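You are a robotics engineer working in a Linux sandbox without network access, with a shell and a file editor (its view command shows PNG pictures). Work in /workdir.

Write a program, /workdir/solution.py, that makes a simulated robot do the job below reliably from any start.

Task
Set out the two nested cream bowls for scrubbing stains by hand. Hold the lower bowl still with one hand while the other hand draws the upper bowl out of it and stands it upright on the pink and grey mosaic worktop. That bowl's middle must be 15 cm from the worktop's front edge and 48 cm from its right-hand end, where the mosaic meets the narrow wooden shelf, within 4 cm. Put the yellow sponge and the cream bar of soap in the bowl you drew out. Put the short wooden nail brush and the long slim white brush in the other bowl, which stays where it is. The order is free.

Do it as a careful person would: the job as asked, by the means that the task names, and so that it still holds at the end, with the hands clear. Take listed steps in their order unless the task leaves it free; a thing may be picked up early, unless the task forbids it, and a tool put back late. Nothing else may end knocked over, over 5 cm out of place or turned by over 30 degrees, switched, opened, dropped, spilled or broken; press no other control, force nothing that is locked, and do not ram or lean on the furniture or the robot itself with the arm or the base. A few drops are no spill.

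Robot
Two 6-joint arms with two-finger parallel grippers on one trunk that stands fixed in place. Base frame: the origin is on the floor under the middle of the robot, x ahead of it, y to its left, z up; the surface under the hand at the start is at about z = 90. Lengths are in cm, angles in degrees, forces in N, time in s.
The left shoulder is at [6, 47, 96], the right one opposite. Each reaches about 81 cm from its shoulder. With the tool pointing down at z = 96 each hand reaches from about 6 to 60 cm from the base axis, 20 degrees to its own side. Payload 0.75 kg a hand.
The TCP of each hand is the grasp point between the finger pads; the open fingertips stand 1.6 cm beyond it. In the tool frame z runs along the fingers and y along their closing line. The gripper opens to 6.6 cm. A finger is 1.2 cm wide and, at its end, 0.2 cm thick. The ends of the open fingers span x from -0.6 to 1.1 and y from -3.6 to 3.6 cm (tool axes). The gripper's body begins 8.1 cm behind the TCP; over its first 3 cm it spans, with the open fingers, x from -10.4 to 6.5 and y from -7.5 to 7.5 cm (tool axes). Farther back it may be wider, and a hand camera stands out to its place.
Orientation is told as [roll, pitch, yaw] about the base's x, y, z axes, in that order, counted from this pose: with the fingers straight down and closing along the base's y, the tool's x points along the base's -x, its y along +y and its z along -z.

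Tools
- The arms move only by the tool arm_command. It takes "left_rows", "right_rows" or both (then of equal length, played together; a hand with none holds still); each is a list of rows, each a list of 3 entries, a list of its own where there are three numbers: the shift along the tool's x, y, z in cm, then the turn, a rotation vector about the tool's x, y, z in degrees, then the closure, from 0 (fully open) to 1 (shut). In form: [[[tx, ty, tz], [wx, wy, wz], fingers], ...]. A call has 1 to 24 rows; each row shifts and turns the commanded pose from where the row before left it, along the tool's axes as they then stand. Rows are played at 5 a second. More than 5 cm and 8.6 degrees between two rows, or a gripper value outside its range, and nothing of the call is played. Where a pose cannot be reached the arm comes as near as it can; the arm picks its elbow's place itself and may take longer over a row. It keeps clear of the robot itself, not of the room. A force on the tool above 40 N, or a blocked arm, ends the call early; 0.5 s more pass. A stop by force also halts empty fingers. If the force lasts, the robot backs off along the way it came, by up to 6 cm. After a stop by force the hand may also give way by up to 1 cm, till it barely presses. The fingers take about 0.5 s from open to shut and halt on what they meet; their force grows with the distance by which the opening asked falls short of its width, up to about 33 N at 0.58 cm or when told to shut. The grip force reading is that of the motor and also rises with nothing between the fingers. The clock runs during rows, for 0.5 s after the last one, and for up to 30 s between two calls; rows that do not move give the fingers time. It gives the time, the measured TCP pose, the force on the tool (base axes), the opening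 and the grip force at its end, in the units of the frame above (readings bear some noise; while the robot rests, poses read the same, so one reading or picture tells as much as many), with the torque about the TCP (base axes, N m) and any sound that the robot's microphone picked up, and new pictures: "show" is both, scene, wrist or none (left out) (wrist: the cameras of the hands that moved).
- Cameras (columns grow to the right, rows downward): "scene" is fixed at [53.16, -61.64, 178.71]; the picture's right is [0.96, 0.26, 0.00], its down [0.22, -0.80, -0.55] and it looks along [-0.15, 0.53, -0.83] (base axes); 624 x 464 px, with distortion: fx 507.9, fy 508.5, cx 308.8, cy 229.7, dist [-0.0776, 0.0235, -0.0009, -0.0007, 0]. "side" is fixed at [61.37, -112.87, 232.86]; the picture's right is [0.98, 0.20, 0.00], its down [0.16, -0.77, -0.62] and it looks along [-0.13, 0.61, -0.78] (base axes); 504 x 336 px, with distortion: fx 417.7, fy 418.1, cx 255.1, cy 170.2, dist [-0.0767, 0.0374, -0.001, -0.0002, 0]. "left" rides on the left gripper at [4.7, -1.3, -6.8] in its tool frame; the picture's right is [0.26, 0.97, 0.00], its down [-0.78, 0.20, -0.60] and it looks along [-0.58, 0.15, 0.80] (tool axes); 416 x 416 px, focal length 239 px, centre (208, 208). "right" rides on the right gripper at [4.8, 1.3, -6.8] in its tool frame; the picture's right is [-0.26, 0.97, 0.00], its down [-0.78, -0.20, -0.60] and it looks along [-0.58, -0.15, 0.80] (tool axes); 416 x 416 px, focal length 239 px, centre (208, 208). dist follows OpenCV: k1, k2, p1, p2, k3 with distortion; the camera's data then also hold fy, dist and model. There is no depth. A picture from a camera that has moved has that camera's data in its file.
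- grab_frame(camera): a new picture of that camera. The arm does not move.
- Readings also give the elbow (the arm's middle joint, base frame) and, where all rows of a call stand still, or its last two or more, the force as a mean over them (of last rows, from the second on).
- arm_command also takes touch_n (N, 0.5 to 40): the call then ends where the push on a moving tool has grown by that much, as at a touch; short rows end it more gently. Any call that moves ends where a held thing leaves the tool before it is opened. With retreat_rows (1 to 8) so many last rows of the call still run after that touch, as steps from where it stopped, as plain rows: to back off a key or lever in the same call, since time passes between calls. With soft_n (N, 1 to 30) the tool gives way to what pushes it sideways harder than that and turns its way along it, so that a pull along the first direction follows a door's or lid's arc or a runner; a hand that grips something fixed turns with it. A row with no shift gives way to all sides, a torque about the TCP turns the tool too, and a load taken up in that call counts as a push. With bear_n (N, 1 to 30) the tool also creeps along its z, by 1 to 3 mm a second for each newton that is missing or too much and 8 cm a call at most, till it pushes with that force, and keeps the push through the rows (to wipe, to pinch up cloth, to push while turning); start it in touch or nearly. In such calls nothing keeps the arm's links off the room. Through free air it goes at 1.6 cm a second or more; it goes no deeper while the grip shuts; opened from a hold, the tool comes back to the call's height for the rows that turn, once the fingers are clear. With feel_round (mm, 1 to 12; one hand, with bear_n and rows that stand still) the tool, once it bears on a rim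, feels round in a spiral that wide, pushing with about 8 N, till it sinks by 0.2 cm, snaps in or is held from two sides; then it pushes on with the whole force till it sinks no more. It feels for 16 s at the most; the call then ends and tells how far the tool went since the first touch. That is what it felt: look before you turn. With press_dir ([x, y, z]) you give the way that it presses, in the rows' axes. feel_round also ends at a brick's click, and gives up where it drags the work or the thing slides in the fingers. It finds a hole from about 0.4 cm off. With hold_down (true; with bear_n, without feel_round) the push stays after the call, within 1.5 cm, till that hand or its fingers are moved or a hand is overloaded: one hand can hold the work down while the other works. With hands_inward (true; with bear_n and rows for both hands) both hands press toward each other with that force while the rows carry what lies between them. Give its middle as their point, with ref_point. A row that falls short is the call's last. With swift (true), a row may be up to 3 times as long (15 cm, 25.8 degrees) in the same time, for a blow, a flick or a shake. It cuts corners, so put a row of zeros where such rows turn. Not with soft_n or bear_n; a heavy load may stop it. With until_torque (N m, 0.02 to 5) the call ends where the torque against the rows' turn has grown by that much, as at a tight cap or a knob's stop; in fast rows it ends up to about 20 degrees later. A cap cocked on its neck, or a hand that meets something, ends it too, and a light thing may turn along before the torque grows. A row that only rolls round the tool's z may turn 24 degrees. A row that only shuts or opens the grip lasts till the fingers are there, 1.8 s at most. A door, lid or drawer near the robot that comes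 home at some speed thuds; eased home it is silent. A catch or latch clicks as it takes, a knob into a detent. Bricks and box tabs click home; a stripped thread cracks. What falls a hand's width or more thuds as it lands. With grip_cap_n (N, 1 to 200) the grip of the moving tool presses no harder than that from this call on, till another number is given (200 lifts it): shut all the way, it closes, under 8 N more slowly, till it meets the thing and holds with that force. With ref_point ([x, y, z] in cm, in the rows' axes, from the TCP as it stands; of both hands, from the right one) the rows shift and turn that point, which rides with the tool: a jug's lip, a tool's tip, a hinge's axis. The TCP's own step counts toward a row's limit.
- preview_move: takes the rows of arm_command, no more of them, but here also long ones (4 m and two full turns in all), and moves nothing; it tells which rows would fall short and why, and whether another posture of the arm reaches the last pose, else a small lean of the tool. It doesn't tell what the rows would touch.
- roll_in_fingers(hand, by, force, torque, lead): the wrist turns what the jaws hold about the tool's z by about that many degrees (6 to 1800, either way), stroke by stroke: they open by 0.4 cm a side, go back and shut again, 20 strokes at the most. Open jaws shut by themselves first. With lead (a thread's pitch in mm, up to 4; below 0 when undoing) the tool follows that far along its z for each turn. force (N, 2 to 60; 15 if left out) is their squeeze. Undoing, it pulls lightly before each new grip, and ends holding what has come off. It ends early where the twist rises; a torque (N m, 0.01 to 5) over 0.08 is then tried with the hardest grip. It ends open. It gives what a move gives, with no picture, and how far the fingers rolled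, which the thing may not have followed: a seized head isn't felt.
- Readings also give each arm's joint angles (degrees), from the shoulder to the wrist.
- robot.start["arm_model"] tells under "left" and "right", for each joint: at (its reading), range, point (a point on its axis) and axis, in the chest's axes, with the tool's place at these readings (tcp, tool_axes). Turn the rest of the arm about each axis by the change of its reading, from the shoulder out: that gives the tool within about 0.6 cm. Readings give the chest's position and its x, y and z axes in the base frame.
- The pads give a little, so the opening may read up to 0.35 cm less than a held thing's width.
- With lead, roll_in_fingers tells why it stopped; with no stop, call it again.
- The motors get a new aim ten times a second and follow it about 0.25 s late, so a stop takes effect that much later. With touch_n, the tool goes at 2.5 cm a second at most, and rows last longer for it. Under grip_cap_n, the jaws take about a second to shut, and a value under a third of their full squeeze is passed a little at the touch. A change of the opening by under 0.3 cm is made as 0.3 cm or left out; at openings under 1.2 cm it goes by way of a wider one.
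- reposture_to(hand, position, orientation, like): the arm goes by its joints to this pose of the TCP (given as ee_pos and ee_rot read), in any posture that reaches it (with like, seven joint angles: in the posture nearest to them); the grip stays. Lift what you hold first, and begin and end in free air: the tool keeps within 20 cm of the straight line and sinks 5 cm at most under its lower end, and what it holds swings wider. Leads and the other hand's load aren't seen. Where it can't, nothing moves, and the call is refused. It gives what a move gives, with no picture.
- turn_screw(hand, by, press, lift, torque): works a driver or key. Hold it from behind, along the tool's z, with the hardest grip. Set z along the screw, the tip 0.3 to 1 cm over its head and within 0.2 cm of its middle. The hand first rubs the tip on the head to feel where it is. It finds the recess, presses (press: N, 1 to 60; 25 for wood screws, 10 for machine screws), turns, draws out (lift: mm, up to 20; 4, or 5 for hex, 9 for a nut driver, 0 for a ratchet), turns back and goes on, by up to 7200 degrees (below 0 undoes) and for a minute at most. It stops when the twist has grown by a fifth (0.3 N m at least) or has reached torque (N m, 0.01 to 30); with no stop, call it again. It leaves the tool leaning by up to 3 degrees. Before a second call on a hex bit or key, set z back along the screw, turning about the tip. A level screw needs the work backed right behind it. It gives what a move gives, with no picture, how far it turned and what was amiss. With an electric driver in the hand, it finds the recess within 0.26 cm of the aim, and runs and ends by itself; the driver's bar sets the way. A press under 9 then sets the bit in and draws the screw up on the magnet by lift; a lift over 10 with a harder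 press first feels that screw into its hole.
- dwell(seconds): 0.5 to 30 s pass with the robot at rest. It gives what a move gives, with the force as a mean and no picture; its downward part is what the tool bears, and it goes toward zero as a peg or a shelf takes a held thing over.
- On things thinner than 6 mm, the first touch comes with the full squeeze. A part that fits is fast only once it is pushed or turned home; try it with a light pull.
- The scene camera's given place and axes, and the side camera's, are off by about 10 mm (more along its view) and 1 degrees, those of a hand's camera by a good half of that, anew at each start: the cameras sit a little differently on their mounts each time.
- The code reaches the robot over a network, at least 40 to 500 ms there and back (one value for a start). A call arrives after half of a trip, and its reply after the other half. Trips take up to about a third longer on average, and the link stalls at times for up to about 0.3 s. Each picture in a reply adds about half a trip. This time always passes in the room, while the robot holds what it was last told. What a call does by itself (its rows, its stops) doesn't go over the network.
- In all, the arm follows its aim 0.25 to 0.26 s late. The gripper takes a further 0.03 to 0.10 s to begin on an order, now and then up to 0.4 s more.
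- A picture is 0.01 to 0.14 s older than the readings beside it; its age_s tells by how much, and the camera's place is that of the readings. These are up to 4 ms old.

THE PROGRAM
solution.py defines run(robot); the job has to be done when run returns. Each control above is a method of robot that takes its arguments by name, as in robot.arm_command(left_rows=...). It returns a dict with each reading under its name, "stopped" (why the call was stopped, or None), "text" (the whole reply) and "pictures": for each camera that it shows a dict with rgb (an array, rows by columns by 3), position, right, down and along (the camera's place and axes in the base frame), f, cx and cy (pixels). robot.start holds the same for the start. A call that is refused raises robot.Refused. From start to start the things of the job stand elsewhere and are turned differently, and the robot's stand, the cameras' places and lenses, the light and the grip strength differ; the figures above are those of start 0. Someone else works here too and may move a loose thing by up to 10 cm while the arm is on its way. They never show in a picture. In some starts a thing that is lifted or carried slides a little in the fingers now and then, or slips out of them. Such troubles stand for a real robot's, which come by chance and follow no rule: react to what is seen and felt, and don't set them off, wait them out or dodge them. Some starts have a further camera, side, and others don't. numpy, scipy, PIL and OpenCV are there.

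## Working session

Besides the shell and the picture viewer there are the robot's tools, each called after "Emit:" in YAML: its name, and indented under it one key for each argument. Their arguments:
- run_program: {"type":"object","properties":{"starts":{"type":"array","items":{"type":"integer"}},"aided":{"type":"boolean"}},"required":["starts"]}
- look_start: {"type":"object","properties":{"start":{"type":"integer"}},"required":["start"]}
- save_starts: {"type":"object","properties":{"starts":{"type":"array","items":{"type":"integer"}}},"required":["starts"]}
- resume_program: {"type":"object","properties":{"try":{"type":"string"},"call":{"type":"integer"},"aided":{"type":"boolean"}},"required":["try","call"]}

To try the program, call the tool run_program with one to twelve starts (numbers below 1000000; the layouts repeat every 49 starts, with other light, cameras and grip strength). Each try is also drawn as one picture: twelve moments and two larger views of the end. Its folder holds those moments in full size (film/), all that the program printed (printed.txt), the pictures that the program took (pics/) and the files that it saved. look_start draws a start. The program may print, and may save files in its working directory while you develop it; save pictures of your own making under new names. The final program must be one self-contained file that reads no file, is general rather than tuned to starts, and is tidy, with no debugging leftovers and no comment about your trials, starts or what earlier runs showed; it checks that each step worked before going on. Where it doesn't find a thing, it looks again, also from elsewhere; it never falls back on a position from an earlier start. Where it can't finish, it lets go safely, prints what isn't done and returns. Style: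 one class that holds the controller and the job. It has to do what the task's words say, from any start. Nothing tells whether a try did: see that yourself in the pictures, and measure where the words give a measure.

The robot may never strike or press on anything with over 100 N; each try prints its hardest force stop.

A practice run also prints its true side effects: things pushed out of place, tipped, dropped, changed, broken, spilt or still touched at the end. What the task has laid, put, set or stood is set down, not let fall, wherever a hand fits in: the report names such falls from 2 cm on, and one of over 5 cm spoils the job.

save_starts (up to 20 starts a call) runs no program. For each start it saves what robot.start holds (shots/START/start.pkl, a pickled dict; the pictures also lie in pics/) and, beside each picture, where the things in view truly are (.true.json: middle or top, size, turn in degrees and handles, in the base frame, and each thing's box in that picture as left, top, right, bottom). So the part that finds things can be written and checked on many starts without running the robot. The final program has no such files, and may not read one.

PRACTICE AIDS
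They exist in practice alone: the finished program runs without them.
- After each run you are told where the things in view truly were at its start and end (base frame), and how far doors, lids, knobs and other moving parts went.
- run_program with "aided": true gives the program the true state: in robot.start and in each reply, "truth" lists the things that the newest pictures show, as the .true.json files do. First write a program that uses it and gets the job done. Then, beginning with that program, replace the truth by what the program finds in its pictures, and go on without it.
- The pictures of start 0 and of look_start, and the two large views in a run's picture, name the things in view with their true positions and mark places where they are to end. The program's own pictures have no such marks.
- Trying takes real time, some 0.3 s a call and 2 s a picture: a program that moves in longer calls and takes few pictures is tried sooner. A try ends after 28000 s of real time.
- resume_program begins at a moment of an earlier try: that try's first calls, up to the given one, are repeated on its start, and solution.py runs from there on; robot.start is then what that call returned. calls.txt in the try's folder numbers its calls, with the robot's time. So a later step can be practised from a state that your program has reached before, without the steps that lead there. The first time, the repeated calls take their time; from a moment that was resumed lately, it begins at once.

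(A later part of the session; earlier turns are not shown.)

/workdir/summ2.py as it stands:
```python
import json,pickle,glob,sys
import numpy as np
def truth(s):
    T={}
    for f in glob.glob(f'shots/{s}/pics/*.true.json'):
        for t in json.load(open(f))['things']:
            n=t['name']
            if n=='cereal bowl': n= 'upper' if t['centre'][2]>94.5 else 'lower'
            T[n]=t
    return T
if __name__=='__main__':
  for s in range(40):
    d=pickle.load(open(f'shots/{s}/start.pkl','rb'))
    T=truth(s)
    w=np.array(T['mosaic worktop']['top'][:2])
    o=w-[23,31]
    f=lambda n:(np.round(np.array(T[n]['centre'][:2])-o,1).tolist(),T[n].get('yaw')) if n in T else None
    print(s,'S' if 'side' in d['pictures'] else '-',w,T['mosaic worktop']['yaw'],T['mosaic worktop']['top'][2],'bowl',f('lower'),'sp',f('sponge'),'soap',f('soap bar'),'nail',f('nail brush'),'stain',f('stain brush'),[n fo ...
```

```bash
cd /workdir && cat src/d_control.py
```

```text
# ---------------------------------------------------------------- the controller

HANDS = ('left', 'right')
DOWN = np.diag([-1.0, 1.0, -1.0])
FULL_WIDTH = 6.6
# How far friction makes the shoulder and the elbow trail their commands, in degrees, and how far the shoulder
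# sags for each cm that the elbow stands out.
FRICTION, SAG = np.array([0.97, 0.2]), 0.05
# Directions in which a hand's camera sees past the fingers.
SIGHT_LINES = np.vstack([box_points(np.linspace(-0.75, 0.75, 6), [-0.75, -0.5, -0.25], [1]),
                         box_points([-0.75, 0, 0.75], [0], [1]), box_points([0], [0.25, 0.5, 0.75], [1])])

# Where the hands look from: the fingertips' place, the outward lean and the yaw from the arm's direction.
LOOKOUTS = {'left': [((8, 58, 21), 0, 0), ((7, 60, 19), -15, 30), ((18, 62, 18), 5, -60), ((12, 46, 21), 0, 40)],
            'right': [((9, 8, 21), 0, 0), ((2, 8, 19), -15, -15), ((18, 4, 18), 0, 50), ((10, 22, 21), 0, -50)]}
HOLD_TILT = 42
ATTEMPTS = 7
GOAL = np.array([15.0, 48.0, 0.0])
# Which hand brings each thing to which bowl, in this order.
ERRANDS = {'soap': ('left', 'upper bowl'), 'sponge': ('left', 'upper bowl'),
           'nail brush': ('right', 'lower bowl'), 'white brush': ('right', 'lower bowl')}
# How each thing is taken: the heights of the grip's middle and of the fingertips, the openings to come down with,
# the places along the thing, the force, and the opening to let go with.
GRIPS = {'sponge': (1.6, 0.5, (6.6,), (0.6, -0.6, 1.8, -1.8, 3.0), 6, 6.45),
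         'soap': (1.1, 0.35, (6.6, 5.8), (0, -1, 1), 12, 5.2),
         'nail brush': (2.4, 0.9, (6.0, 4.8), (0, -1.2, 1.2), 10, 4.2),
         'white brush': (1.5, 0.3, (4.0, 3.0, 2.3), (-1.5, -2.7, 0, 1.5), 15, 2.0)}
# How each thing may lie in a bowl: its slopes, and its distances from the bowl's middle. The long brush has to
# lean on the rim, head down beside the short one.
LAYINGS = {'sponge': ((0, -12, 12), (0,)), 'soap': ((0, -12, 12), (0,)), 'nail brush': ((0, -12, 12), (-0.8, 0.8)),
           'white brush': ((17, 21), (-2.6, -2, -1.3, 0, 1.3, 2, 2.6))}

# pose and above are the hand's poses at the thing and at the safe height; grip is the hand's pose in the thing's frame.
Grasp = namedtuple('Grasp', 'cost pose opening grip above')
Release = namedtuple('Release', 'cost pose opening spot above')


class Trouble(Exception):
    """A step has failed in a way that the job can't recover from."""


def attitude(lean, yaw):
    """Tool axes: pointing down and turned by yaw, then tilted so that the fingers point along the
    horizontal vector lean, by its length in degrees."""
    return turn(np.cross(lean, UP)) @ turn(UP * yaw) @ DOWN


def lean_and_yaw(axes, about):
    """The inverse of attitude, with the yaw within half a turn of about."""
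    flat = axes[:, 2] * [1, 1, 0]
    lean = flat / max(np.linalg.norm(flat), 1e-9) * np.degrees(np.arctan2(np.linalg.norm(flat), -axes[2, 2]))
    upright = turn(np.cross(lean, UP)).T @ axes @ DOWN
    yaw = np.degrees(np.arctan2(upright[1, 0], upright[0, 0]))
    return lean, (yaw - about + 180) % 360 - 180 + about


class Job:
    """Poses are in the worktop's frame: from the mosaic's front right corner, x to the back, y to the left."""

    def __init__(self, robot):
        self.robot = robot
        self.reply = robot.start
        self.origin, self.axes = np.zeros(3), np.eye(3)
        self.aim, self.sent, self.lead = {}, {}, {}
        self.closure = dict.fromkeys(HANDS, 0.0)
        self.offset = {hand: np.zeros(3) for hand in HANDS}
        self.skew = {hand: np.zeros(3) for hand in HANDS}
        self.mount, self.mount_fit = {}, dict.fromkeys(HANDS, -1.0)
        self.mount_views = {hand: [] for hand in HANDS}
        self.fixed = {}
        self.shoulder, self.links = {}, {}
        self.things, self.holder, self.nested = {}, {}, True
        self.insides, self.lost = {}, set()
        self.load, self.grip = dict.fromkeys(HANDS), dict.fromkeys(HANDS)

    # ------------------------------------------------------------ where the hands are

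    def read(self, hand):
        """The fingertips' pose as the motors tell it."""
        axes = Rotation.from_euler('xyz', self.reply[hand + '_ee_rot'], degrees=True).as_matrix() @ DOWN
        place = np.array(self.reply[hand + '_ee_pos']) + axes @ TIP
        return (place - self.origin) @ self.axes, self.axes.T @ axes

    def width(self, hand):
        return self.reply[hand + '_gripper_width']

    def wrist(self, hand, place, axes):
        """From the shoulder to the wrist."""
        return place - axes @ (TIP + UP * self.links[hand][2]) - self.shoulder[hand]

    def skew_axes(self, hand, place, axes):
        """The directions in which the joints' play turns the hand: two level ones and the tool's own."""
        out = unit(self.wrist(hand, place, axes) * [1, 1, 0])
        return np.column_stack([out, np.cross(UP, out), axes[:, 2]])

    def pose(self, hand):
        """The fingertips' pose, corrected by what the hand's camera last showed."""
        place, axes = self.read(hand)
        return place + self.offset[hand], turn(self.skew_axes(hand, place, axes) @ self.skew[hand]) @ axes

    def as_read(self, hand, place, axes):
        """The reading at which the hand truly has this pose."""
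        return place - self.offset[hand], turn(-self.skew_axes(hand, place, axes) @ self.skew[hand]) @ axes

    def arm(self, hand, place, axes):
        """For a pose as read: from the shoulder to the elbow, from there to the wrist, and the joints' axis."""
        upper, fore, _ = self.links[hand]
        wrist = self.wrist(hand, place, axes)
        reach, side = np.linalg.norm(wrist), unit(np.cross(UP, wrist))
        rise = np.arccos(np.clip((upper ** 2 + reach ** 2 - fore ** 2) / (2 * upper * reach), -1, 1))
        elbow = upper * (np.cos(rise) * wrist + np.sin(rise) * np.cross(wrist, side)) / reach
        return elbow, wrist - elbow, side

    def strain(self, hand, place, axes):
        """How awkward a true pose is for the arm: 0 at ease, 1 near the limit of its reach or of its wrist."""
        elbow, forearm, side = self.arm(hand, *self.as_read(hand, place, axes))
        spare = self.links[hand][:2].sum() - np.linalg.norm(elbow + forearm)
        hinge = np.cross(forearm, axes[:, 2])
        bend = np.degrees(np.arctan2(np.linalg.norm(hinge), forearm @ axes[:, 2])) * np.sign(hinge @ side)
        roll = np.degrees(np.arctan2(hinge @ axes[:, 0], hinge @ axes[:, 1]))
        return max(0, (5 - spare) / 4, (38 - bend) / 18, (bend - 105) / 16, (abs(roll) - 120) / 35)

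    def facing(self, hand, place):
        """The direction from the hand's shoulder to a place, in degrees."""
        x, y, _ = place - self.shoulder[hand]
        return np.degrees(np.arctan2(y, x))

    # ------------------------------------------------------------ moving

    def take_aim(self, hand):
        """The robot has set its commanded pose to the measured one."""
        self.aim[hand] = self.sent[hand] = self.read(hand)
        self.lead[hand] = np.zeros(2)

    def row_to(self, hand, place, axes):
        """The row that moves the aim here. The shoulder and the elbow are led on against their friction."""
        wrist = self.wrist(hand, place, axes)
        place = place - unit(wrist) * max(0, np.linalg.norm(wrist) + 0.8 - self.links[hand][:2].sum())
        arms = [self.arm(hand, *pose) for pose in (self.aim[hand], (place, axes))]
        slopes = np.array([[np.arcsin(-unit(link)[2]) for link in arm[:2]] for arm in arms])
        shoulder, forearm = np.degrees(slopes[1] - slopes[0])
        self.lead[hand] = np.clip(self.lead[hand] + 6 * np.array([shoulder, forearm - shoulder]), -FRICTION, FRICTION)
        self.aim[hand] = place, axes
        elbow, _, side = arms[1]
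        sag = SAG * elbow @ np.cross(side, UP)
        for pivot, lead in ((elbow, self.lead[hand][1]), (0, self.lead[hand][0] - sag)):
            swing, pivot = turn(side * lead), self.shoulder[hand] + pivot
            place, axes = pivot + swing @ (place - pivot), swing @ axes
        last, last_axes = self.sent[hand]
        self.sent[hand] = place, axes
        shift = place - axes @ TIP - (last - last_axes @ TIP)
        return [(shift @ last_axes).tolist(), turn_vector(last_axes.T @ axes).tolist(), self.closure[hand]]

    def rows_to(self, hand, goal, goal_axes, step):
        start, axes = self.aim[hand]
        lean, yaw = lean_and_yaw(axes, self.facing(hand, start))
        goal_lean, goal_yaw = lean_and_yaw(goal_axes, self.facing(hand, goal))
        swing = np.hypot(np.linalg.norm(goal_lean - lean), goal_yaw - yaw)
        count = int(max(np.linalg.norm(goal - start) / step, swing / min(6.0, 3 * step + 1))) + 1
        return [self.row_to(hand, start + share * (goal - start),
                            attitude(lean + share * (goal_lean - lean), yaw + share * (goal_yaw - yaw)))
                for share in np.arange(1, count + 1) / count]

    def play(self, hand, path, step=3.0, width=None, rest=0, **options):
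        """Take the aim through poses as the motors tell them. False if the robot stopped early."""
        if width is not None:
            self.closure[hand] = float(np.clip(1 - width / FULL_WIDTH, 0, 1))
        rows = [row for pose in path for row in self.rows_to(hand, *pose, step)]
        rows += [[[0, 0, 0], [0, 0, 0], self.closure[hand]]] * rest
        for first in range(0, len(rows), 24):
            self.reply = self.robot.arm_command(**{hand + '_rows': rows[first:first + 24]}, **options)
            stopped = bool(self.reply['stopped']) or 'out of reach' in self.reply['text']
            if stopped:
                self.take_aim(hand)
                if not self.reply['stopped']:
                    self.row_to(hand, *self.aim[hand])
                break
        if self.grip[hand]:
            self.things[self.load[hand]] = composed(self.pose(hand), inverse(self.grip[hand]))
        return not stopped

    def move(self, hand, *poses, **options):
        """Go through these true poses."""
        return self.play(hand, [self.as_read(hand, *pose) for pose in poses], **options)

    def nudge(self, hand, place, axes, **options):
        """Go to a true pose nearby, allowing for the lag that the hand has now."""
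        now, now_axes = self.pose(hand)
        aim, aim_axes = self.aim[hand]
        return self.play(hand, [(aim + place - now, axes @ now_axes.T @ aim_axes)], **options)

    def shift(self, hand, by, **options):
        place, axes = self.pose(hand)
        return self.nudge(hand, place + by, axes, **options)

    def lag(self, hand):
        return self.read(hand)[0] - self.aim[hand][0]

    def settle(self, hand, place, axes, tolerance=0.15, step=1.5):
        """Go to a true pose and work off the lag of the soft joints. False if something is in the way."""
        for attempt in range(9):
            if np.linalg.norm(place - self.pose(hand)[0]) < tolerance + 0.04 * max(0, attempt - 1):
                return True
            if not self.nudge(hand, place, axes, step=step, rest=1) or np.linalg.norm(self.lag(hand)) > 1.9:
                return False
        return np.linalg.norm(place - self.pose(hand)[0]) < 0.6

    def set_fingers(self, hand, width, rest=2, **options):
        self.play(hand, [], width=width, rest=rest + 1, **options)

    def holding(self, hand):
        name = self.load[hand]
        return name is not None and self.width(hand) > (0.15 if name in BOWLS else 0.3 * SIZES[name][1])

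    def let_go(self, hand, width):
        self.load[hand] = self.grip[hand] = None
        self.set_fingers(hand, width, rest=3)

    def lower(self, hand, end):
        """Go toward a true place in small steps, till what the hand holds comes to rest and the hand falls behind."""
        way, length, least = unit(end - self.pose(hand)[0]), 0.8, np.inf
        while self.holding(hand) and (end - self.pose(hand)[0]) @ way > 0.15:
            place, axes = self.aim[hand]
            if not self.play(hand, [(place + length * way, axes)]):
                return
            behind, length = -self.lag(hand) @ way, 0.4
            least = min(least, behind)
            if behind > least + 0.75:
                self.play(hand, [(place, axes)])
                return

    def withdraw(self, hand, back=0.0):
        """Draw the fingers back along their length, and rise to the safe height."""
        place, axes = self.pose(hand)
        place = place - back * axes[:, 2]
        rise = self.safe_height() - placed(gripper_points(FULL_WIDTH), (place, axes))[:, 2].min()
        if back or rise > 0.8:
            self.move(hand, (place, axes), (place + max(rise, 0) * UP, axes), step=1.5)

    def park(self, hand, lookout=None):
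        """Go to a lookout, or as near to it as is comfortable."""
        place, lean, yaw = lookout or LOOKOUTS[hand][0]
        facing = self.facing(hand, np.array(place))
        for back in range(0, 16):
            pose = place - back * heading(facing), attitude(heading(facing) * (lean + 2 * back), facing + yaw)
            if self.strain(hand, *pose) < 0.7:
                break
        self.withdraw(hand)
        self.move(hand, pose, width=FULL_WIDTH)

    # ------------------------------------------------------------ looking

    def given_view(self, picture):
        axes = np.column_stack([picture['right'], picture['down'], picture['along']])
        return make_view(picture, (np.array(picture['position']) - self.origin) @ self.axes, self.axes.T @ axes)

    def picture(self, camera):
        return self.robot.grab_frame(camera=camera)['pictures'][camera]

    def learn_mount(self, hand, picture):
        """Find where the hand's camera truly sits, from the outline of the open fingers."""
        (place, axes), view = self.read(hand), self.given_view(picture)
        self.mount_views[hand].append({**view, 'p': (view['p'] - place) @ axes, 'R': axes.T @ view['R']})
        mount, fit = fit_mount(self.mount_views[hand][-3:], self.width(hand))
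        if fit > self.mount_fit[hand]:
            self.mount[hand], self.mount_fit[hand] = mount, fit

    def look(self, hand, afresh=False):
        """A list with the view of the hand's camera at its true pose, which also corrects the hand's pose.
        The list is empty if the mosaic isn't recognised. afresh doesn't rely on the earlier corrections."""
        picture = self.picture(hand)
        if afresh and self.mount_fit[hand] < 0.97 and len(self.mount_views[hand]) < 8:
            self.learn_mount(hand, picture)
        mount, (place, axes) = self.mount[hand], self.read(hand)
        guess, guess_axes = self.pose(hand)
        view = make_view(picture, guess + guess_axes @ mount['p'], guess_axes @ mount['R'])
        view['hidden'] = finger_mask(mount, self.width(hand))
        view = register(view, view['hidden'] | silhouette(view, self.covers(), 3), 9 if afresh else 4.5)
        if view is None:
            return []
        true_axes = view['R'] @ mount['R'].T
        true_place = view['p'] - true_axes @ mount['p']
        if np.linalg.norm(true_place - guess) > (4.5 if afresh else 2.0):
            return []
        self.offset[hand] = true_place - place
        self.skew[hand] = np.linalg.solve(self.skew_axes(hand, place, axes), turn_vector(true_axes @ axes.T))
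        return [add_colours(view)]

    def set_up(self):
        """Find the worktop in the fixed cameras' pictures and take its frame."""
        start = self.robot.start
        for name in ('scene', 'side'):
            if name not in start['pictures']:
                continue
            picture = start['pictures'][name]
            if not self.fixed:
                self.origin, self.axes = np.zeros(3), np.eye(3)
                self.origin, self.axes = find_worktop(self.given_view(picture), 90.0)
            given = self.given_view(picture)
            view = register(given, np.zeros(given['rgb'].shape[:2], bool), 3)
            if view is None or view['agreeing'] < 200:
                continue
            if not self.fixed:
                yaw = turn_vector(self.axes @ given['R'] @ view['R'].T)[2]
                self.axes = turn(UP * yaw * (abs(yaw) > 3))
                self.origin[:2] = (picture['position'] - self.axes @ view['p'])[:2]
            self.fixed[name] = view['p'], view['R']
        if not self.fixed:
            raise Trouble('the mosaic worktop was not found')
        chest, chest_axes = np.array(start['chest position']), np.array(start['chest axes'])
        for hand in HANDS:
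            model = start['arm_model'][hand]
            joints = np.array([model['point'][1], model['point'][3], model['point'][5], model['tcp']])
            self.shoulder[hand] = (chest + joints[0] @ chest_axes - self.origin) @ self.axes
            self.links[hand] = np.linalg.norm(np.diff(joints, axis=0), axis=1)
            self.take_aim(hand)
```

```bash
cd /workdir && cat src/d2_see.py src/e_plan.py
```

```text
    # ------------------------------------------------------------ keeping track of the things

    def fixed_views(self):
        views = [make_view(self.picture(name), *pose) for name, pose in self.fixed.items()]
        return [add_colours({**view, 'hidden': np.zeros(view['rgb'].shape[:2], bool)}) for view in views]

    def look_from(self, hand, lookout):
        self.park(hand, lookout)
        return self.look(hand, afresh=True)

    def sightings(self, views=()):
        """Ever more views of the worktop, as the free hands go from one lookout to the next."""
        views = list(views)
        for lookouts in zip(*LOOKOUTS.values()):
            for hand, lookout in zip(HANDS, lookouts):
                if not self.load[hand]:
                    views += self.look_from(hand, lookout)
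            yield views + self.fixed_views()

    def covers(self, *without):
        """The parts of all things but these and what lies in them."""
        return [part for name, pose in self.things.items() if not {name, self.holder.get(name)} & set(without)
                for part in parts_at(name, *pose)]

    def fit_stack(self, views, place, slid=(0, 0), play=0.02):
        """Update the nested bowls from their outline near this place. The upper one has slid aside by about slid."""
        def pose_of(numbers):
            return [(np.r_[numbers[:2] + share * numbers[2:], 0], np.eye(3)) for share in (0, 1)]

        numbers, share, _ = fit_outline(views, 'stack', pose_of, [*place[:2], *slid], [1, 1, play, play],
                                        self.covers(*BOWLS))
        if share > 0.4:
            (lower, axes), (upper, _) = pose_of(numbers)
            self.things.update({'lower bowl': (lower, axes), 'upper bowl': (upper + NEST * UP, axes)})
        return share > 0.4

    def fit_thing(self, name, views, place, yaw, slides=(0,)):
        """Update a thing on the worktop from its outline near this place and yaw. What lies in it goes with it."""
        place, yaw, share = fit_lying(views, name, place, yaw, self.covers(name), slides)
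        if share < 0.4:
            return False
        was, was_axes = self.things.get(name, (place, np.eye(3)))
        if name not in LOPSIDED and heading(yaw) @ was_axes[:, 0] < 0:
            yaw += 180
        self.things[name] = place, turn(UP * yaw)
        self.holder.pop(name, None)
        for content in self.holder:
            if self.holder[content] == name:
                self.things[content] = self.things[content][0] + place - was, self.things[content][1]
        return True

    def recognise(self, name, views, near=None):
        """Update a thing that these views show on the worktop, or near a given place. False if they don't."""
        if name in BOWLS and self.nested:
            score, place, _ = search(views, 'stack', self.covers(*BOWLS), near)
            return score > 0.35 and self.fit_stack(views, place)
        score, place, yaw = search(views, name, self.covers(name), near)
        slides = np.arange(-4.5, 5, 1.5) if name == 'white brush' else (0,)
        return score > (0.45 if name in self.holder else 0.3) and self.fit_thing(name, views, place, yaw, slides)

    def recognise_bowls(self, views, disturbed):
        """Update the bowls. If the upper one has just been handled, they may be either nested or apart."""
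        near = self.things['lower bowl'][0] if 'lower bowl' in self.things else None
        if disturbed:
            covers = self.covers(*BOWLS)
            _, place, _ = search(views, 'lower bowl', covers, near)
            self.nested = fit_lying(views, 'stack', place, 0, covers)[2] > fit_lying(views, 'lower bowl', place, 0, covers)[2]
            self.things.pop('upper bowl', None)
        return self.recognise('lower bowl', views, near) and (self.nested or self.recognise('upper bowl', views))

    def inside(self, bowl, views):
        """The colours across a bowl's opening in the fixed cameras' views; not a number where it is hidden."""
        points = np.vstack([circle(radius, RIM_HEIGHT, int(16 * radius)) for radius in np.arange(0.5, 6.3, 0.4)])
        colours = []
        for view in views[-len(self.fixed):]:
            pixels = project(view, points + self.things[bowl][0])
            colours.append([sample(np.where(view['colour'][..., 2] < -1.6, np.nan, view['colour'][..., k]), pixels)
                            for k in range(3)])
        return np.array(colours)

    def has_filled(self, bowl, views):
        """Whether a bowl's inside looks different from what it did at the last review."""
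        change = abs(self.inside(bowl, views) - self.insides[bowl]) / [[0.12], [0.1], [0.22]]
        return np.mean(np.any(change > 1, axis=1), axis=1).max() > 0.025

    def review(self, handled=None, views=()):
        """Find everything anew after a step. The thing that was handled may have arrived in its bowl."""
        missing = set(SIZES)
        for views in self.sightings(views):
            if not self.recognise_bowls(views, handled == 'upper bowl' and not self.holder):
                continue
            missing = {name for name in SIZES if name in missing and not self.recognise(name, views)} - set(self.holder)
            if handled in missing and self.has_filled(ERRANDS[handled][1], views):
                self.note_arrival(handled, ERRANDS[handled][1])
                missing.remove(handled)
            if not missing - self.lost:
                break
        else:
            if not self.recognise_bowls(views, False):
                raise Trouble('the bowls were not found standing upright')
        self.insides = {bowl: self.inside(bowl, views) for bowl in BOWLS}
        self.lost = missing
        for name in missing:
            self.things.pop(name, None)

    def note_arrival(self, name, bowl):
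        """The thing has come to rest in the bowl, about as the hand had it last. It may have tipped a little."""
        def unlike(spot):
            return np.linalg.norm(np.r_[(spot[0] - place)[:2], turn_vector(spot[1] @ axes.T) / 10])

        place, axes = self.things[name]
        place, axes = min((spot for _, spot in self.spots_in(bowl, name)), key=unlike)
        self.things[name], self.holder[name] = (place + 0.4 * UP, axes), bowl

    def watch_bowl(self, hand, name, play=0.02):
        """Look at a bowl from near by. False if its outline isn't where it was."""
        views, (place, _) = self.look(hand), self.things[name]
        if not self.nested:
            return self.fit_thing(name, views or self.fixed_views(), place, 0)
        lower, upper = (self.things[bowl][0] for bowl in BOWLS)
        return self.fit_stack(views or self.fixed_views(), lower, (upper - lower)[:2], play)

    def watch(self, hand, name):
        """Look at a loose thing from near by. False if it isn't where it was."""
        was, was_axes = self.things[name]
        if not self.fit_thing(name, self.look(hand) or self.fixed_views(), was, turn_vector(was_axes)[2]):
            return False
        place, axes = self.things[name]
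        return np.linalg.norm(place - was) < 1.2 and axes[:, 0] @ was_axes[:, 0] > np.cos(np.radians(10))

    def survey(self):
        """Learn where the hands truly are, and find all the things."""
        views = []
        for hand in HANDS:
            seen = []
            for lookout in LOOKOUTS[hand][1:]:
                if not seen or self.mount_fit[hand] < 0.85:
                    seen += self.look_from(hand, lookout)
            if not seen:
                raise Trouble(f"the {hand} hand's camera doesn't show the worktop")
            views += seen
        self.review(views=views)

    # ------------------------------------------------------------ planning

    def room(self, points, without=()):
        """The least distance of the points from the things."""
        return min([distance(name, pose, points).min() for name, pose in self.things.items() if name not in without],
                   default=9.0)

    def safe_height(self):
        """At this height hands and loads pass over everything."""
        tops = [placed(SKINS[name], self.things[name])[:, 2].max() for name in self.holder]
        return max([RIM_HEIGHT + NEST * self.nested, *tops]) + 2

    def outlook(self, hand, place, axes):
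        """The share of the hand camera's free view that the mosaic fills."""
        view = {'p': place + axes @ self.mount[hand]['p'], 'R': axes @ self.mount[hand]['R']}
        ground = on_plane(view, SIGHT_LINES)
        free = on_mosaic(ground)
        for name in BOWLS:
            middle = self.things[name][0] + 5 * UP
            free &= np.linalg.norm(on_plane(view, SIGHT_LINES, middle[2]) - middle, axis=1) > RIM_RADIUS
        return free.mean()

    def effort(self, hand, place, axes):
        strain = self.strain(hand, place, axes)
        return strain ** 2 + 20 * max(0, strain - 0.75) ** 2

    def crowding(self, pose, width, without):
        """What it costs that a gripper comes near things or the worktop."""
        points = placed(gripper_points(width), pose)
        room = min(self.room(points, without), points[:, 2].min() + 0.7)
        return 4 * max(0, 0.9 - room) ** 2 + 30 * max(0, 0.25 - room)

    def way_out(self, hand, pose, width, name, held_at):
        """The cheapest straight way between a hand's pose and the safe height, with or without the thing that
        lies at held_at: its cost and its upper end."""
        place, axes = pose
        load = placed(SKINS[name], held_at)
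        rise = self.safe_height() - min(load[:, 2].min(), placed(gripper_points(width), pose)[:, 2].min())
        ways = []
        for share in (0, 0.5, 1):
            shift = rise * (UP + share * (axes[:, 2] / axes[2, 2] - UP))
            cost = self.effort(hand, place + shift, axes) / 2
            for part in (0.2, 0.45):
                cost += self.crowding((place + part * shift, axes), width, [name]) / 2
                cost += 4 * max(0, 0.4 - self.room(load + part * shift, [name]))
            ways.append((cost, (place + shift, axes)))
        return min(ways, key=lambda way: way[0])

    def grasps(self, hand, name):
        """Good ways to take a thing by its long sides."""
        size, (height, tip_height, openings, offsets, *_) = SIZES[name], GRIPS[name]
        found = []
        for flip, along, across, offset in product((0, 180), range(-60, 61, 10), (0, -8, 8, -16, 16, -24, 24), offsets):
            middle = np.array([offset, np.interp(offset, *HANDLE.T[:2]) * (name == 'white brush'), height])
            lean = np.array([along, across, 0.0])
            axes = attitude(lean, flip)
            lowest = tip_height + 0.5 * abs(axes[2, 0]) + size[1] / 2 * abs(axes[2, 1])
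            bite = (height - lowest) / -axes[2, 2]
            pose = composed(self.things[name], (middle + bite * axes[:, 2], axes))
            cost = (along / 60) ** 2 + (across / 16) ** 2 + ((offset - offsets[0]) / 3) ** 2 + self.effort(hand, *pose)
            if cost < 8:
                square = attitude(lean * [1, 0, 0], flip)
                found.append(Grasp(cost + 8 * max(0, 0.5 - self.outlook(hand, pose[0] + 4 * UP, pose[1])),
                                   pose, openings[0], (middle + bite * square[:, 2], square), None))
        for grasp in sorted(found, key=lambda grasp: grasp.cost)[:150]:
            extra, opening = min((self.crowding(grasp.pose, opening, [name]) + (openings[0] - opening) / 3, opening)
                                 for opening in openings)
            if grasp.cost + extra < 10:
                way_cost, above = self.way_out(hand, grasp.pose, opening, name, self.things[name])
                yield grasp._replace(cost=grasp.cost + extra + way_cost, opening=opening, above=above)

    def resting_height(self, name, points):
        """How far a thing's points have to rise to rest on the others or on the worktop."""
        floor = np.max([top(other, pose, points) for other, pose in self.things.items() if other != name], 0)
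        return (floor - points[..., 2]).max(-1)

    def spots_in(self, bowl, name):
        """Poses in which a thing rests in a bowl, each with a cost that grows with its height and with its
        distance from the middle."""
        pitches, sides = LAYINGS[name]
        spots = []
        for yaw, pitch, side in product(range(0, 360, 15), pitches, sides):
            axes = turn(UP * yaw) @ turn([0, pitch, 0])
            middle = axes[:, 2] * SIZES[name][2] / 2
            shifts = box_points(np.arange(-3, 3.1, 0.25), [side], [0]) @ turn(UP * yaw).T
            places = shifts + (self.things[bowl][0] - middle) * [1, 1, 0]
            heights = self.resting_height(name, places[:, None] + SKINS[name] @ axes.T)
            costs = heights + middle[2] + 0.2 * np.linalg.norm(shifts, axis=1)
            spots.append((costs.min(), (places[costs.argmin()] + UP * heights[costs.argmin()], axes)))
        least = min(cost for cost, _ in spots)
        weight = 4 if name == 'white brush' else 1
        return [(weight * ((cost - least) ** 2 + cost - least), pose) for cost, pose in spots if cost < least + 1.6]

    def spots_aside(self, name):
        """Free places on the worktop near where a thing was."""
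        start, axes = self.things[name]
        spots = []
        for shift, yaw in product(box_points(*[np.arange(-15, 16, 3.0)] * 2, [0]), (0, -40, 40)):
            pose = start * [1, 1, 0] + shift, turn(UP * yaw) @ axes
            points = placed(SKINS[name], pose)
            if (on_mosaic(points, -1).all() and self.room(points, [name]) > 2
                    and np.linalg.norm(points[:, :2] - GOAL[:2], axis=1).min() > RIM_RADIUS + 3):
                spots.append((np.linalg.norm(shift) / 10, pose))
        return spots

    def release(self, hand, name, grip, spots):
        """The best of the spots for a thing in which the hand has the pose grip."""
        width = GRIPS[name][5]
        found = []
        for cost, spot in spots:
            pose = composed(spot, grip)
            found.append(Release(cost + self.effort(hand, *pose), pose, width, spot, None))
        found = sorted(found, key=lambda option: option.cost)[:40]
        found = sorted((option._replace(cost=option.cost + self.crowding(option.pose, width, [name])
                                        + 4 * max(0, 0.4 - self.outlook(hand, option.pose[0] + 8 * UP, option.pose[1])))
                        for option in found), key=lambda option: option.cost)[:6]
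        ways = [self.way_out(hand, option.pose, width, name, option.spot) for option in found]
        return min((option._replace(cost=option.cost + cost, above=above) for option, (cost, above) in zip(found, ways)),
                   key=lambda option: option.cost)

    def choose_grasp(self, hand, name, spots):
        """The grasp with which a thing is best taken and laid on one of the spots."""
        grasps, tried = [], set()
        for grasp in sorted(self.grasps(hand, name), key=lambda grasp: grasp.cost):
            key = tuple(np.r_[grasp.grip[0][0], grasp.grip[1].ravel()].round(1))
            if key not in tried and len(tried) < 16:
                tried.add(key)
                grasps.append(grasp._replace(cost=grasp.cost + self.release(hand, name, grasp.grip, spots).cost))
        return min(grasps, key=lambda grasp: grasp.cost, default=None)
```

```bash
cd /workdir && cat src/f_draw.py src/g_job.py src/x_dev.py
```

```text
    # ------------------------------------------------------------ the bowls

    def rim_grasps(self, goal):
        """Ways for the left hand to take the upper bowl by its wall and stand it at the goal."""
        bowl = self.things['upper bowl'][0]
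        facing = self.facing('left', bowl)
        for side, tilt, sweep, flip in product(range(-60, 61, 10), (14, 18, 22), range(-36, 37, 12), (-90, 90)):
            out = heading(facing + 180 + side)
            axes = attitude(-out * tilt, facing + 180 + side + flip) @ turn([0, sweep, 0])
            tip = 7.2 * out + 5.9 * UP + axes[:, 2] * (0.95 - 0.5 * abs(axes[2, 0])) / -axes[2, 2]
            cost = (sweep / 25) ** 2 + ((tilt - 14) / 6) ** 2 + self.effort('left', bowl + tip, axes)
            if cost < 8:
                cost += self.effort('left', bowl + tip + 6 * UP, axes) + self.effort('left', goal + tip + 9 * UP, axes)
                cost += 8 * max(0, 0.45 - self.outlook('left', bowl + tip, axes))
                cost += self.crowding((bowl + tip, axes), 2.6, BOWLS if self.nested else ['upper bowl'])
                yield Grasp(cost, (bowl + tip, axes), 2.6, (tip, axes), (bowl + tip - 5 * axes[:, 2], axes))

    def holds(self):
        """Ways for the right hand to hold the lower bowl's rim: their cost, the outward direction and the tool's axes."""
        bowl = self.things['lower bowl'][0]
        for azimuth, flip in product(range(-170, -49, 10), (-90, 90)):
            out = heading(azimuth)
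            axes = attitude(-out * HOLD_TILT, azimuth + flip)
            place = bowl + RIM_RADIUS * out + RIM_HEIGHT * UP
            cost = self.effort('right', place, axes) + self.effort('right', place - 5 * axes[:, 2], axes)
            yield cost + 8 * max(0, 0.45 - self.outlook('right', place, axes)), out, axes

    def choose_draw(self, goal):
        """The left hand's grasp and the right hand's hold, as far apart as is comfortable."""
        options = []
        for grasp in sorted(self.rim_grasps(goal), key=lambda grasp: grasp.cost)[:25]:
            left = cKDTree(placed(gripper_points(grasp.opening), grasp.pose))
            for cost, out, axes in sorted(self.holds(), key=lambda hold: hold[0])[:8]:
                place = self.things['lower bowl'][0] + RIM_RADIUS * out + RIM_HEIGHT * UP
                gap = left.query(placed(gripper_points(2.0), (place, axes))[::3])[0].min()
                cost += grasp.cost + 2 * (1 + out @ unit(grasp.grip[0] * [1, 1, 0])) + max(0, 7 - gap) ** 2 / 2
                options.append((cost, grasp, out, axes))
        if not options:
            raise Trouble('the bowls are out of reach')
        return min(options, key=lambda option: option[0])[1:]

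    def at_rim(self, hold, radius, height):
        """The right hand's pose with its inner fingertip this far from the lower bowl's middle, at this height."""
        out, axes = hold
        across = axes[:, 1] * np.sign(axes[:, 1] @ out)
        return self.things['lower bowl'][0] + radius * out + height * UP + across * self.width('right') / 2, axes

    def inner_tip(self, hold):
        """The radius and the height of the right hand's inner fingertip."""
        place, axes = self.pose('right')
        tip = place - self.at_rim((hold[0], axes), 0, 0)[0]
        return tip @ hold[0], tip[2]

    def on_rim(self, hold):
        return 6.62 < self.inner_tip(hold)[1] < 7.05

    def press_on_rim(self, hold):
        """Rest the right hand's inner fingertip on the lower bowl's rim, which is felt by its height."""
        radius = 7.28
        for _ in range(5):
            if self.inner_tip(hold)[1] < 7.1:
                self.shift('right', 0.7 * UP, rest=1)
            self.settle('right', *self.at_rim(hold, radius, 7.3), 0.07)
            for height in (7.0, 6.8, 6.6, 6.5):
                self.nudge('right', *self.at_rim(hold, radius, height), rest=1)
                if height < 6.7 and self.inner_tip(hold)[1] > height + 0.17:
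                    break
            reached, height = self.inner_tip(hold)
            if self.on_rim(hold) and reached < radius + 0.17:
                return True
            if not self.on_rim(hold):
                radius = reached + (0.17 if height > RIM_HEIGHT else -0.22)
        return self.on_rim(hold)

    def hold_lower_bowl(self, hold):
        """Slide the upper bowl aside in its play, which uncovers the lower bowl's rim, and press on that."""
        self.load['right'] = 'lower bowl'
        self.set_fingers('right', 1.4)
        self.move('right', self.at_rim(hold, 11, 13))
        if not self.watch_bowl('right', 'lower bowl'):
            return False
        if not (self.settle('right', *self.at_rim(hold, 8.7, 8.2), 0.3) and self.watch_bowl('right', 'lower bowl')):
            return False
        self.settle('right', *self.at_rim(hold, 7.7, 7.55))
        self.settle('right', *self.at_rim(hold, 6.7, 7.5), 0.1, step=0.4)
        self.things['upper bowl'] = self.things['lower bowl'][0] + NEST * UP - 0.4 * hold[0], np.eye(3)
        self.settle('right', *self.at_rim(hold, 7.35, 7.45))
        return self.watch_bowl('right', 'lower bowl', 0.1) and self.press_on_rim(hold)

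    def grip_upper_bowl(self, grasp):
        """Take the upper bowl's wall deep between the left hand's fingers."""
        def back(by):
            tip, axes = grasp.grip
            return self.things['upper bowl'][0] + tip - by * axes[:, 2], axes

        self.move('left', back(7), width=grasp.opening)
        lower = self.things['lower bowl']
        if not (self.settle('left', *back(3.2), 0.3) and self.watch_bowl('left', 'upper bowl')):
            return False
        if self.load['right']:
            self.things['lower bowl'] = lower
        if not (self.settle('left', *back(1.0), 0.2) and self.settle('left', *back(0), 0.1)):
            return False
        self.set_fingers('left', 0, rest=4, grip_cap_n=200)
        return 0.15 < self.width('left') < 0.7

    def tip_upper_bowl(self, hold, angle, rise):
        """Tilt the upper bowl about the far side of the lower one's rim, so that the near side lifts off it."""
        pivot = self.things['lower bowl'][0] - 7.3 * hold[0] + RIM_HEIGHT * UP
        (place, axes), swing = self.pose('left'), turn(np.cross(hold[0], UP) * angle)
        self.nudge('left', pivot + swing @ (place - pivot) + rise * UP, swing @ axes, step=0.4, rest=1)

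    def pinch_lower_bowl(self, hold, pressed_at):
        """Ease the upper bowl up till the right hand's inner finger fits in, and take the lower rim between the
        fingers. If that fails, the upper bowl is let down again."""
        if not self.on_rim(hold):
            if not (self.watch_bowl('right', 'lower bowl', 0.1) and self.press_on_rim(hold)):
                return False
            pressed_at = self.inner_tip(hold)[0]
        start = self.pose('left')
        self.tip_upper_bowl(hold, 12, 1.3)
        # Where the bowl has given way, the finger on its rim has gone along.
        place, axes = self.things['lower bowl']
        self.things['lower bowl'] = place + min(self.inner_tip(hold)[0] - pressed_at, 0) * hold[0], axes
        for depth in (6.5, 6.2):
            if self.width('left') < 0.15:
                return False
            self.settle('right', *self.at_rim(hold, self.inner_tip(hold)[0], 7.3), 0.2)
            self.settle('right', *self.at_rim(hold, depth, 7.25), 0.2)
            self.settle('right', *self.at_rim(hold, depth, 6.55), 0.17)
            if self.inner_tip(hold)[1] < 6.72:
                self.set_fingers('right', 0, rest=4, grip_cap_n=6)
                if 0.3 < self.width('right') < 1.2:
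                    return True
                self.set_fingers('right', 1.4)
                break
        self.withdraw('right', 3)
        self.move('left', start, step=0.4)
        return False

    def choose_goal(self):
        """The place for the upper bowl: near the goal, with room for the fingers at the things around it."""
        others = [placed(SKINS[name], pose) for name, pose in self.things.items()
                  if 'upper bowl' not in (name, self.holder.get(name))]
        places = GOAL + box_points(*[np.arange(-12, 12.1, 0.4)] * 2, [0])
        places = places[on_mosaic(places, -5)]
        room = cKDTree(np.vstack(others)[:, :2]).query(places[:, :2])[0] - RIM_RADIUS
        off = np.linalg.norm(places - GOAL, axis=1)
        cost = off ** 2 / 4 + 3 * np.maximum(off - 1.8, 0) + np.maximum(5.5 - room, 0) ** 2 / 2 + 1000 * (room < 0.2)
        return places[cost.argmin()]

    def carry_bowl(self, grasp):
        """Lift the upper bowl clear and stand it at the goal. The hand tilts against the bowl's droop."""
        tip, axes = grasp.grip
        against = np.cross(UP, unit(tip * [1, 1, 0]))

        def over(place, height, droop=5.0):
            return place * [1, 1, 0] + tip + height * UP, turn(against * droop) @ axes

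        start = self.things['upper bowl'][0]
        height = RIM_HEIGHT + 2.2 if self.nested else 4.5
        self.load['left'], self.grip['left'] = 'upper bowl', over(np.zeros(3), 0)
        if not (self.move('left', over(start, height), step=0.4) and self.holding('left')):
            self.lower('left', start + tip)
            return
        self.nested = False
        views = self.fixed_views()
        for name in ('sponge', 'soap'):
            if name in self.things and name not in self.holder:
                self.recognise(name, views, self.things[name][0])
        goal = self.choose_goal()
        self.move('left', over(goal, height), over(goal, 4), step=1.5)
        if self.holding('left'):
            self.look('left')
            if self.settle('left', *over(goal, 1.5), 0.3, step=0.8):
                self.settle('left', *over(goal, 0, 2.5), 0.15, step=0.4)

    def move_upper_bowl(self):
        """One attempt to bring the upper bowl to the goal, with the lower one held while they are nested."""
        goal = self.choose_goal()
        if self.nested:
            grasp, *hold = self.choose_draw(goal)
            held, pressed_at = self.hold_lower_bowl(hold), self.inner_tip(hold)[0]
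            taken = held and self.grip_upper_bowl(grasp) and self.pinch_lower_bowl(hold, pressed_at)
        else:
            grasp = min(self.rim_grasps(goal), key=lambda option: option.cost)
            taken = self.grip_upper_bowl(grasp)
        if taken:
            self.carry_bowl(grasp)
        for hand, width in (('left', grasp.opening), ('right', 1.6)):
            if self.width(hand) < FULL_WIDTH - 1:
                self.let_go(hand, width)
                self.withdraw(hand, 4)

    # ------------------------------------------------------------ the loose things

    def take(self, hand, name, spots):
        """Pick a thing up in a way that suits the spots. False if it has moved or got away."""
        grasp = self.choose_grasp(hand, name, spots)
        if grasp is None:
            raise Trouble(f'there is no way to take the {name}')
        planned = inverse(self.things[name])
        at, above = composed(planned, grasp.pose), composed(planned, grasp.above)

        def approach(length):
            return composed(self.things[name], between(at, above, length))

        place, axes = grasp.above
        aside = place + 3 * unit(axes[:, 0] * [1, 1, 0]) * (self.strain(hand, place + 3 * axes[:, 0], axes) < 0.8)
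        self.move(hand, (aside, axes))
        if not self.watch(hand, name):
            return False
        self.move(hand, composed(self.things[name], above), approach(4), width=grasp.opening, step=1.5)
        if not (self.settle(hand, *approach(3.5), 0.3) and self.watch(hand, name)):
            return False
        if not (self.settle(hand, *approach(2.8), 0.15) and self.settle(hand, *approach(0), 0.2, step=0.7)):
            return False
        self.set_fingers(hand, 0, rest=5, grip_cap_n=GRIPS[name][4])
        self.load[hand] = name
        if self.holding(hand):
            way = approach(2), composed(self.things[name], above)
            self.grip[hand] = grasp.grip
            self.move(hand, *way, step=1.2)
        if self.holding(hand):
            return True
        self.let_go(hand, grasp.opening)
        return False

    def lay(self, hand, name, spots, bowl):
        """Set the thing in the hand down on the best of the spots, unless it gets away."""
        release = self.release(hand, name, self.grip[hand], spots())
        self.move(hand, release.above, step=2)
        if bowl and self.holding(hand):
            if not (self.watch_bowl(hand, bowl) or any(
                    self.recognise(bowl, views, self.things[bowl][0]) for views in self.sightings())):
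                raise Trouble(f'the {bowl} was not found')
            release = self.release(hand, name, self.grip[hand], spots())
            self.move(hand, release.above, step=2)
        if self.holding(hand):
            self.move(hand, between(release.pose, release.above, 3.6), step=1.2)
            self.settle(hand, *between(release.pose, release.above, 2.8), 0.2, step=0.7)
            self.lower(hand, between(release.pose, release.above, -0.2)[0])
        self.let_go(hand, release.opening)
        self.move(hand, release.above, step=1.2)

    def bring(self, name, bowl=None):
        """One attempt to put a thing into a bowl, or else out of the way."""
        def spots():
            return self.spots_in(bowl, name) if bowl else self.spots_aside(name)

        hand = ERRANDS[name][0]
        if self.take(hand, name, spots()):
            self.lay(hand, name, spots, bowl)
        self.review(name)

    # ------------------------------------------------------------ the job

    def undone(self):
        """The things that are not yet where they belong."""
        stands = not self.nested and np.linalg.norm(self.things.get('upper bowl', [-GOAL])[0] - GOAL) < 3.2
        return ['upper bowl'] * (not stands) + [name for name in ERRANDS if name not in self.holder]

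    def attempt(self, name):
        if name in self.lost:
            self.lost.remove(name)
            self.review()
        elif name in ERRANDS:
            self.bring(name, ERRANDS[name][1])
        elif np.linalg.norm(self.choose_goal() - GOAL) > 2.8:
            loose = [name for name in SIZES if name in self.things and name not in self.holder]
            self.bring(min(loose, key=lambda name: distance(name, self.things[name], GOAL)))
        else:
            self.move_upper_bowl()
            self.review(name)

    def free_hands(self):
        """Set down what the hands hold, and take them clear."""
        for hand in HANDS:
            if self.grip[hand]:
                self.lower(hand, self.pose(hand)[0] - UP * placed(SKINS[self.load[hand]], self.things[self.load[hand]])[:, 2].min())
            if self.load[hand]:
                self.let_go(hand, min(self.width(hand) + 1.5, FULL_WIDTH))
                self.withdraw(hand, 3)
            self.park(hand)

    def work(self):
        self.set_up()
        self.survey()
        attempts = dict.fromkeys(['upper bowl', *ERRANDS], 0)
        while True:
            names = [name for name in self.undone()[:1 if self.nested else None] if attempts[name] < ATTEMPTS]
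            if not names:
                return
            attempts[names[0]] += 1
            try:
                self.attempt(names[0])
            except Trouble as trouble:
                print(f'{trouble}; looking again')
                attempts[names[0]] += 1
                self.free_hands()
                self.review()

    def run(self):
        try:
            self.work()
        except (Trouble, self.robot.Refused) as trouble:
            print(f'Giving up: {trouble}')
        if self.aim:
            self.free_hands()
        for name in self.undone():
            print(f'Not done: the {name} is not ' + (f'in the {ERRANDS[name][1]}' if name in ERRANDS else 'in its place'))


import pickle
np.set_printoptions(precision=2,suppress=True,linewidth=220)
class Tap:
    """Development only: records every reply."""
    def __init__(s,robot): s.r=robot; s.start=robot.start; s.Refused=robot.Refused; s.log=[('start',{},robot.start)]
    def __getattr__(s,n):
        def f(**k):
            r=getattr(s.r,n)(**k); s.log.append((n,k,r)); return r
        return f
TN={'sponge':('sponge',90),'soap':('soap bar',90),'nail brush':('nail brush',0),'white brush':('stain brush',90)}
def truth(j):
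    T=getattr(j,'T',{}); j.T=T
    for _,_,r in j.robot.log[getattr(j,'Tn',0):]:
        L=r.get('truth',[])
        for t in L:
            if t['name']=='mosaic worktop' and 'o' not in T: T['o']=np.array([t['top'][0]-26,t['top'][1]-34,90])
        B=[t for t in L if t['name']=='cereal bowl']
        for t in B: T['lower bowl' if (t['centre']-T['o'])[2]<3.9 and (t['centre']-T['o'])[1]<41 else 'upper bowl']=(t['centre']-T['o'],0,t['tilt'])
        for n,(tn,dy) in TN.items():
            for t in L:
                if t['name']==tn: T[n]=(t['centre']-T['o'],t.get('yaw',0)+dy,t.get('tilt',0))
    j.Tn=len(j.robot.log); return T
def mid(j,n):
    p,A=j.things[n]; return p+A@[.8,0,1.4] if n=='sponge' else p+A[:,2]*(3.4 if n in BOWLS else SIZES[n][2]/2)
def cmp(j,n):
    T=truth(j)
    if n not in T or n not in j.things: return '%s %s'%(n,j.things[n][0] if n in j.things else None)
    c,y,t=T[n]; A=j.things[n][1]; per=360 if n=='white brush' else 180
    if n in BOWLS: return '%s true %s t%d err %s lean %s'%(n[:5],c,t,mid(j,n)-c,np.degrees(A[:2,2]).round(1))
    return '%s true %s t%d err %s %.0f'%(n,c,t,(mid(j,n)-c)@turn(UP*y),(np.degrees(np.arctan2(A[1,0],A[0,0]))-y+per/2)%per-per/2)
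OUT=[]
def say(j,*a): OUT.append(' '.join(map(str,(len(j.robot.log)-1,'%.0fs'%j.reply['clock'],*a))))
def hand(j,h): return '%s %s lag %s w %.2f'%(h[0],j.pose(h)[0],j.lag(h),j.width(h))
def trace(j,name):
    old=getattr(j,name)
    def f(*a,**k):
        r=old(*a,**k); names=[x for x in a if isinstance(x,str)]
        hs=[x for x in names if x in HANDS] or (HANDS if name.endswith(('_bowl','_rim')) else [])
        ns=[x for x in names if x in SHAPES]
        if name=='let_go': ns=[]
        if name.endswith('_bowl') and not ns or name=='find_bowls': ns=BOWLS
        if name=='review': ns=list(j.things); hs=[]
        say(j,name,*names,r if isinstance(r,(bool,np.bool_)) else '',*[hand(j,h) for h in hs],*['\n      '+cmp(j,n) for n in ns]); return r
    setattr(j,name,f)
_fl=fit_lying
def fit_lying(views,kind,*a,**k):
    r=_fl(views,kind,*a,**k)
    OUT.append('      f %s n%d %.2f'%(kind[:5],len(views),r[2]))
    return r
_se=search
def search(views,kind,*a,**k):
    r=_se(views,kind,*a,**k); OUT.append('      s %s %.2f'%(kind[:5],r[0])); return r
def run(robot):
    j=Job(Tap(robot))
    for n in 'hold_lower_bowl grip_upper_bowl tip_upper_bowl pinch_lower_bowl carry_bowl review let_go watch watch_bowl take lay has_filled'.split(): trace(j,n)
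    lk=j.look
    def look(h,afresh=False):
        r=lk(h,afresh)
        if not r: say(j,'look',h,False)
        return r
    j.look=look
    hf=j.has_filled
    def has_filled(b,v):
        c=abs(j.inside(b,v)-j.insides[b])/[[0.12],[0.1],[0.22]]; OUT.append('      filled %s'%np.mean(np.any(c>1,axis=1),axis=1).round(3)); return hf(b,v)
    j.has_filled=has_filled
    try: go(j)
    except Exception:
        import traceback; OUT.append(''.join(l for l in traceback.format_exc().splitlines(True) if not l.startswith('    ') and ', in f' not in l)); print(OUT[-1][-150:])
    finally:
        S=['STOP %d %s %s'%(i,r.get('stopped'),[l[-70:] for l in r['text'].split('\n') if 'out of reach' in l]) for i,(n,k,r) in enumerate(j.robot.log) if r.get('stopped') or 'out of reach' in r.get('text','')]
        OUT.extend(S[:4]+['%d stops'%len(S)])
        pickle.dump(j.robot.log,open('log.pkl','wb')); open('dev.txt','w').write('\n'.join(OUT)+'\n')
def go(j): j.run()
```

```bash
cd /workdir && cat ed.py && cat plan1.py && cat summ3.py && cat dv.sh && cat offl.py && grep -h STOP runs/021_*/dev.txt | head -8
```

```text
def sub(f,a,b,n=1):
    s=open('/workdir/src/'+f).read(); assert s.count(a)==n,(f,a,s.count(a)); open('/workdir/src/'+f,'w').write(s.replace(a,b))
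def method(f,name,new):
    """Replace a method or function by name."""
    import re
    s=open('/workdir/src/'+f).read(); m=re.search(r'^( *)def %s\(.*?(?=^\1(?:def |# ---|@|class |[A-Z])|\Z)'%name,s,re.S|re.M); assert m,name
    tail=m.group(0)[len(m.group(0).rstrip('\n')):]
    open('/workdir/src/'+f,'w').write(s[:m.start()]+(new.strip('\n')+tail if new.strip() else '')+s[m.end():])
from offl import *
def desc(j,h,p,n,w):
    l,y=lean_and_yaw(p[1],j.facing(h,p[0])); return 'lean %2.0f yaw %4.0f st %.2f room %.2f out %.2f'%(np.linalg.norm(l),y-j.facing(h,p[0]),j.strain(h,*p),min(9,j.room(placed(gripper_points(w),p),[n])),j.outlook(h,p[0]+4*UP,p[1]))
for s in map(int,sys.argv[2:]):
    j=job(s); j.things['upper bowl']=GOAL+[-1,0,0],np.eye(3)
    for h,n,b in(('left','soap','upper bowl'),('left','sponge','upper bowl'),('right','nail brush','lower bowl'),('right','white brush','lower bowl')):
        t=time.time(); sp=j.spots_in(b,n); t1=time.time(); g=j.choose_grasp(h,n,sp)
        if g is None: print(s,n,'NONE'); continue
        r=j.release(h,n,g.grip,sp)
        if g.cost>float(sys.argv[1]): print(s,'%-11s cost %.1f (rel %.1f)'%(n,g.cost,r.cost),'off %4.1f w %.1f'%(g.grip[0][0],g.opening),desc(j,h,g.pose,n,g.opening),'%.2f |'%j.strain(h,*g.above),desc(j,h,r.pose,n,r.opening),'%.2f'%j.strain(h,*r.above),'z %.1f pitch %3.0f'%(r.spot[0][2],np.degrees(np.arcsin(-r.spot[1][2,0]))),(r.spot[0]+r.spot[1][:,2]*SIZES[n][2]/2-j.things[b][0]).round(1),'t %.1f %.1f'%(t1-t,time.time()-t1))
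        j.things[n]=r.spot
"""summ3.py RUN...: short summary of dev logs"""
import sys,re,glob
for r in sys.argv[1:]:
  for d in sorted(glob.glob(f'runs/{r}*'),key=lambda d:int(d.split('start')[1])):
    try: T=open(d+'/dev.txt').read()
    except Exception: print(d,'no log'); continue
    L=T.split('\n'); bad=[' '.join(l.split()[:1]+l.split()[2:6]) for l in L if re.match(r'\d+ \d+s',l) and ' False' in l]
    fin={}
    for l in L:
        m=re.match(r' +(lower|upper|sponge|soap|nail brush|white brush) true \[(.*?)\] t(\d+)',l)
        if m: fin[m.group(1)]=([float(x) for x in m.group(2).split()],int(m.group(3)))
    import numpy as np
    def rel(n,b):
        if n not in fin or b not in fin: return n[:5]+' ?'
        d=np.array(fin[n][0])-fin[b][0]; return '%s r%.1f z%.1f t%d'%(n[:5],np.hypot(*d[:2]),fin[n][0][2],fin[n][1])
    print(d[5:],'reviews',T.count(' review'),'goal %.1f'%np.hypot(*(np.array(fin['upper'][0][:2])-[15,48])) if 'upper' in fin else '',*[rel(*a) for a in(('soap','upper'),('sponge','upper'),('nail brush','lower'),('white brush','lower'))],L[-2],'TRACEBACK' if 'Traceback' in T else '',sep=' | ')
    if bad: print('    ',bad[:12])
# dv.sh RUN [from-pattern]
awk -v p="$2" 'p==""||$0~p{on=1} on' runs/$1/dev.txt | tr -s ' ' | sed -z 's/ \n / | /g; s/\n / | /g; s/lean \[0. 0.\]//g; s/ -\?0\. \]/]/g' | cut -c1-${3:-230}
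import pickle,time,sys
from summ2 import truth
def load(*fs): return ''.join(open(f'src/{f}.py').read() for f in fs)
import os
exec(load(*[f for f in('a_mosaic','b_fingers','c1_colour','c2_room','d_control','d2_see','e_plan','f_draw','g_job') if os.path.exists(f'src/{f}.py')]))
np.set_printoptions(precision=1,suppress=True,linewidth=220)
class R: pass
NM={'sponge':('sponge',90),'soap':('soap bar',90),'nail brush':('nail brush',0),'white brush':('stain brush',90),'lower bowl':('lower',0),'upper bowl':('upper',0)}
def job(s):
    r=R(); r.start=pickle.load(open(f'shots/{s}/start.pkl','rb')); j=Job(r); T=truth(s); w=T['mosaic worktop']['top']; j.origin=np.array([w[0]-26,w[1]-34,90])
    st=r.start
    for h in HANDS:
        m=st['arm_model'][h]; J=np.array([m['point'][1],m['point'][3],m['point'][5],m['tcp']]); j.shoulder[h]=np.array(st['chest position'])+J[0]-j.origin; j.links[h]=np.linalg.norm(np.diff(J,axis=0),axis=1); j.take_aim(h)
        v=j.given_view(st['pictures'][h]); p,A=j.read(h); j.mount[h]={**v,'p':(v['p']-p)@A,'R':A.T@v['R']}
    for n,(tn,dy) in NM.items():
        t=T[tn]; c=np.array(t['centre'])-j.origin; c[2]=2.5*(n=='upper bowl'); j.things[n]=c,turn(UP*(t.get('yaw',0)+dy))
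    return j
STOP 76 stopped in row 5 (left hand): the held thing left the tool; the commanded pose is now the measured one []
STOP 83 stopped in row 6 (left hand): the held thing left the tool; the commanded pose is now the measured one []
```

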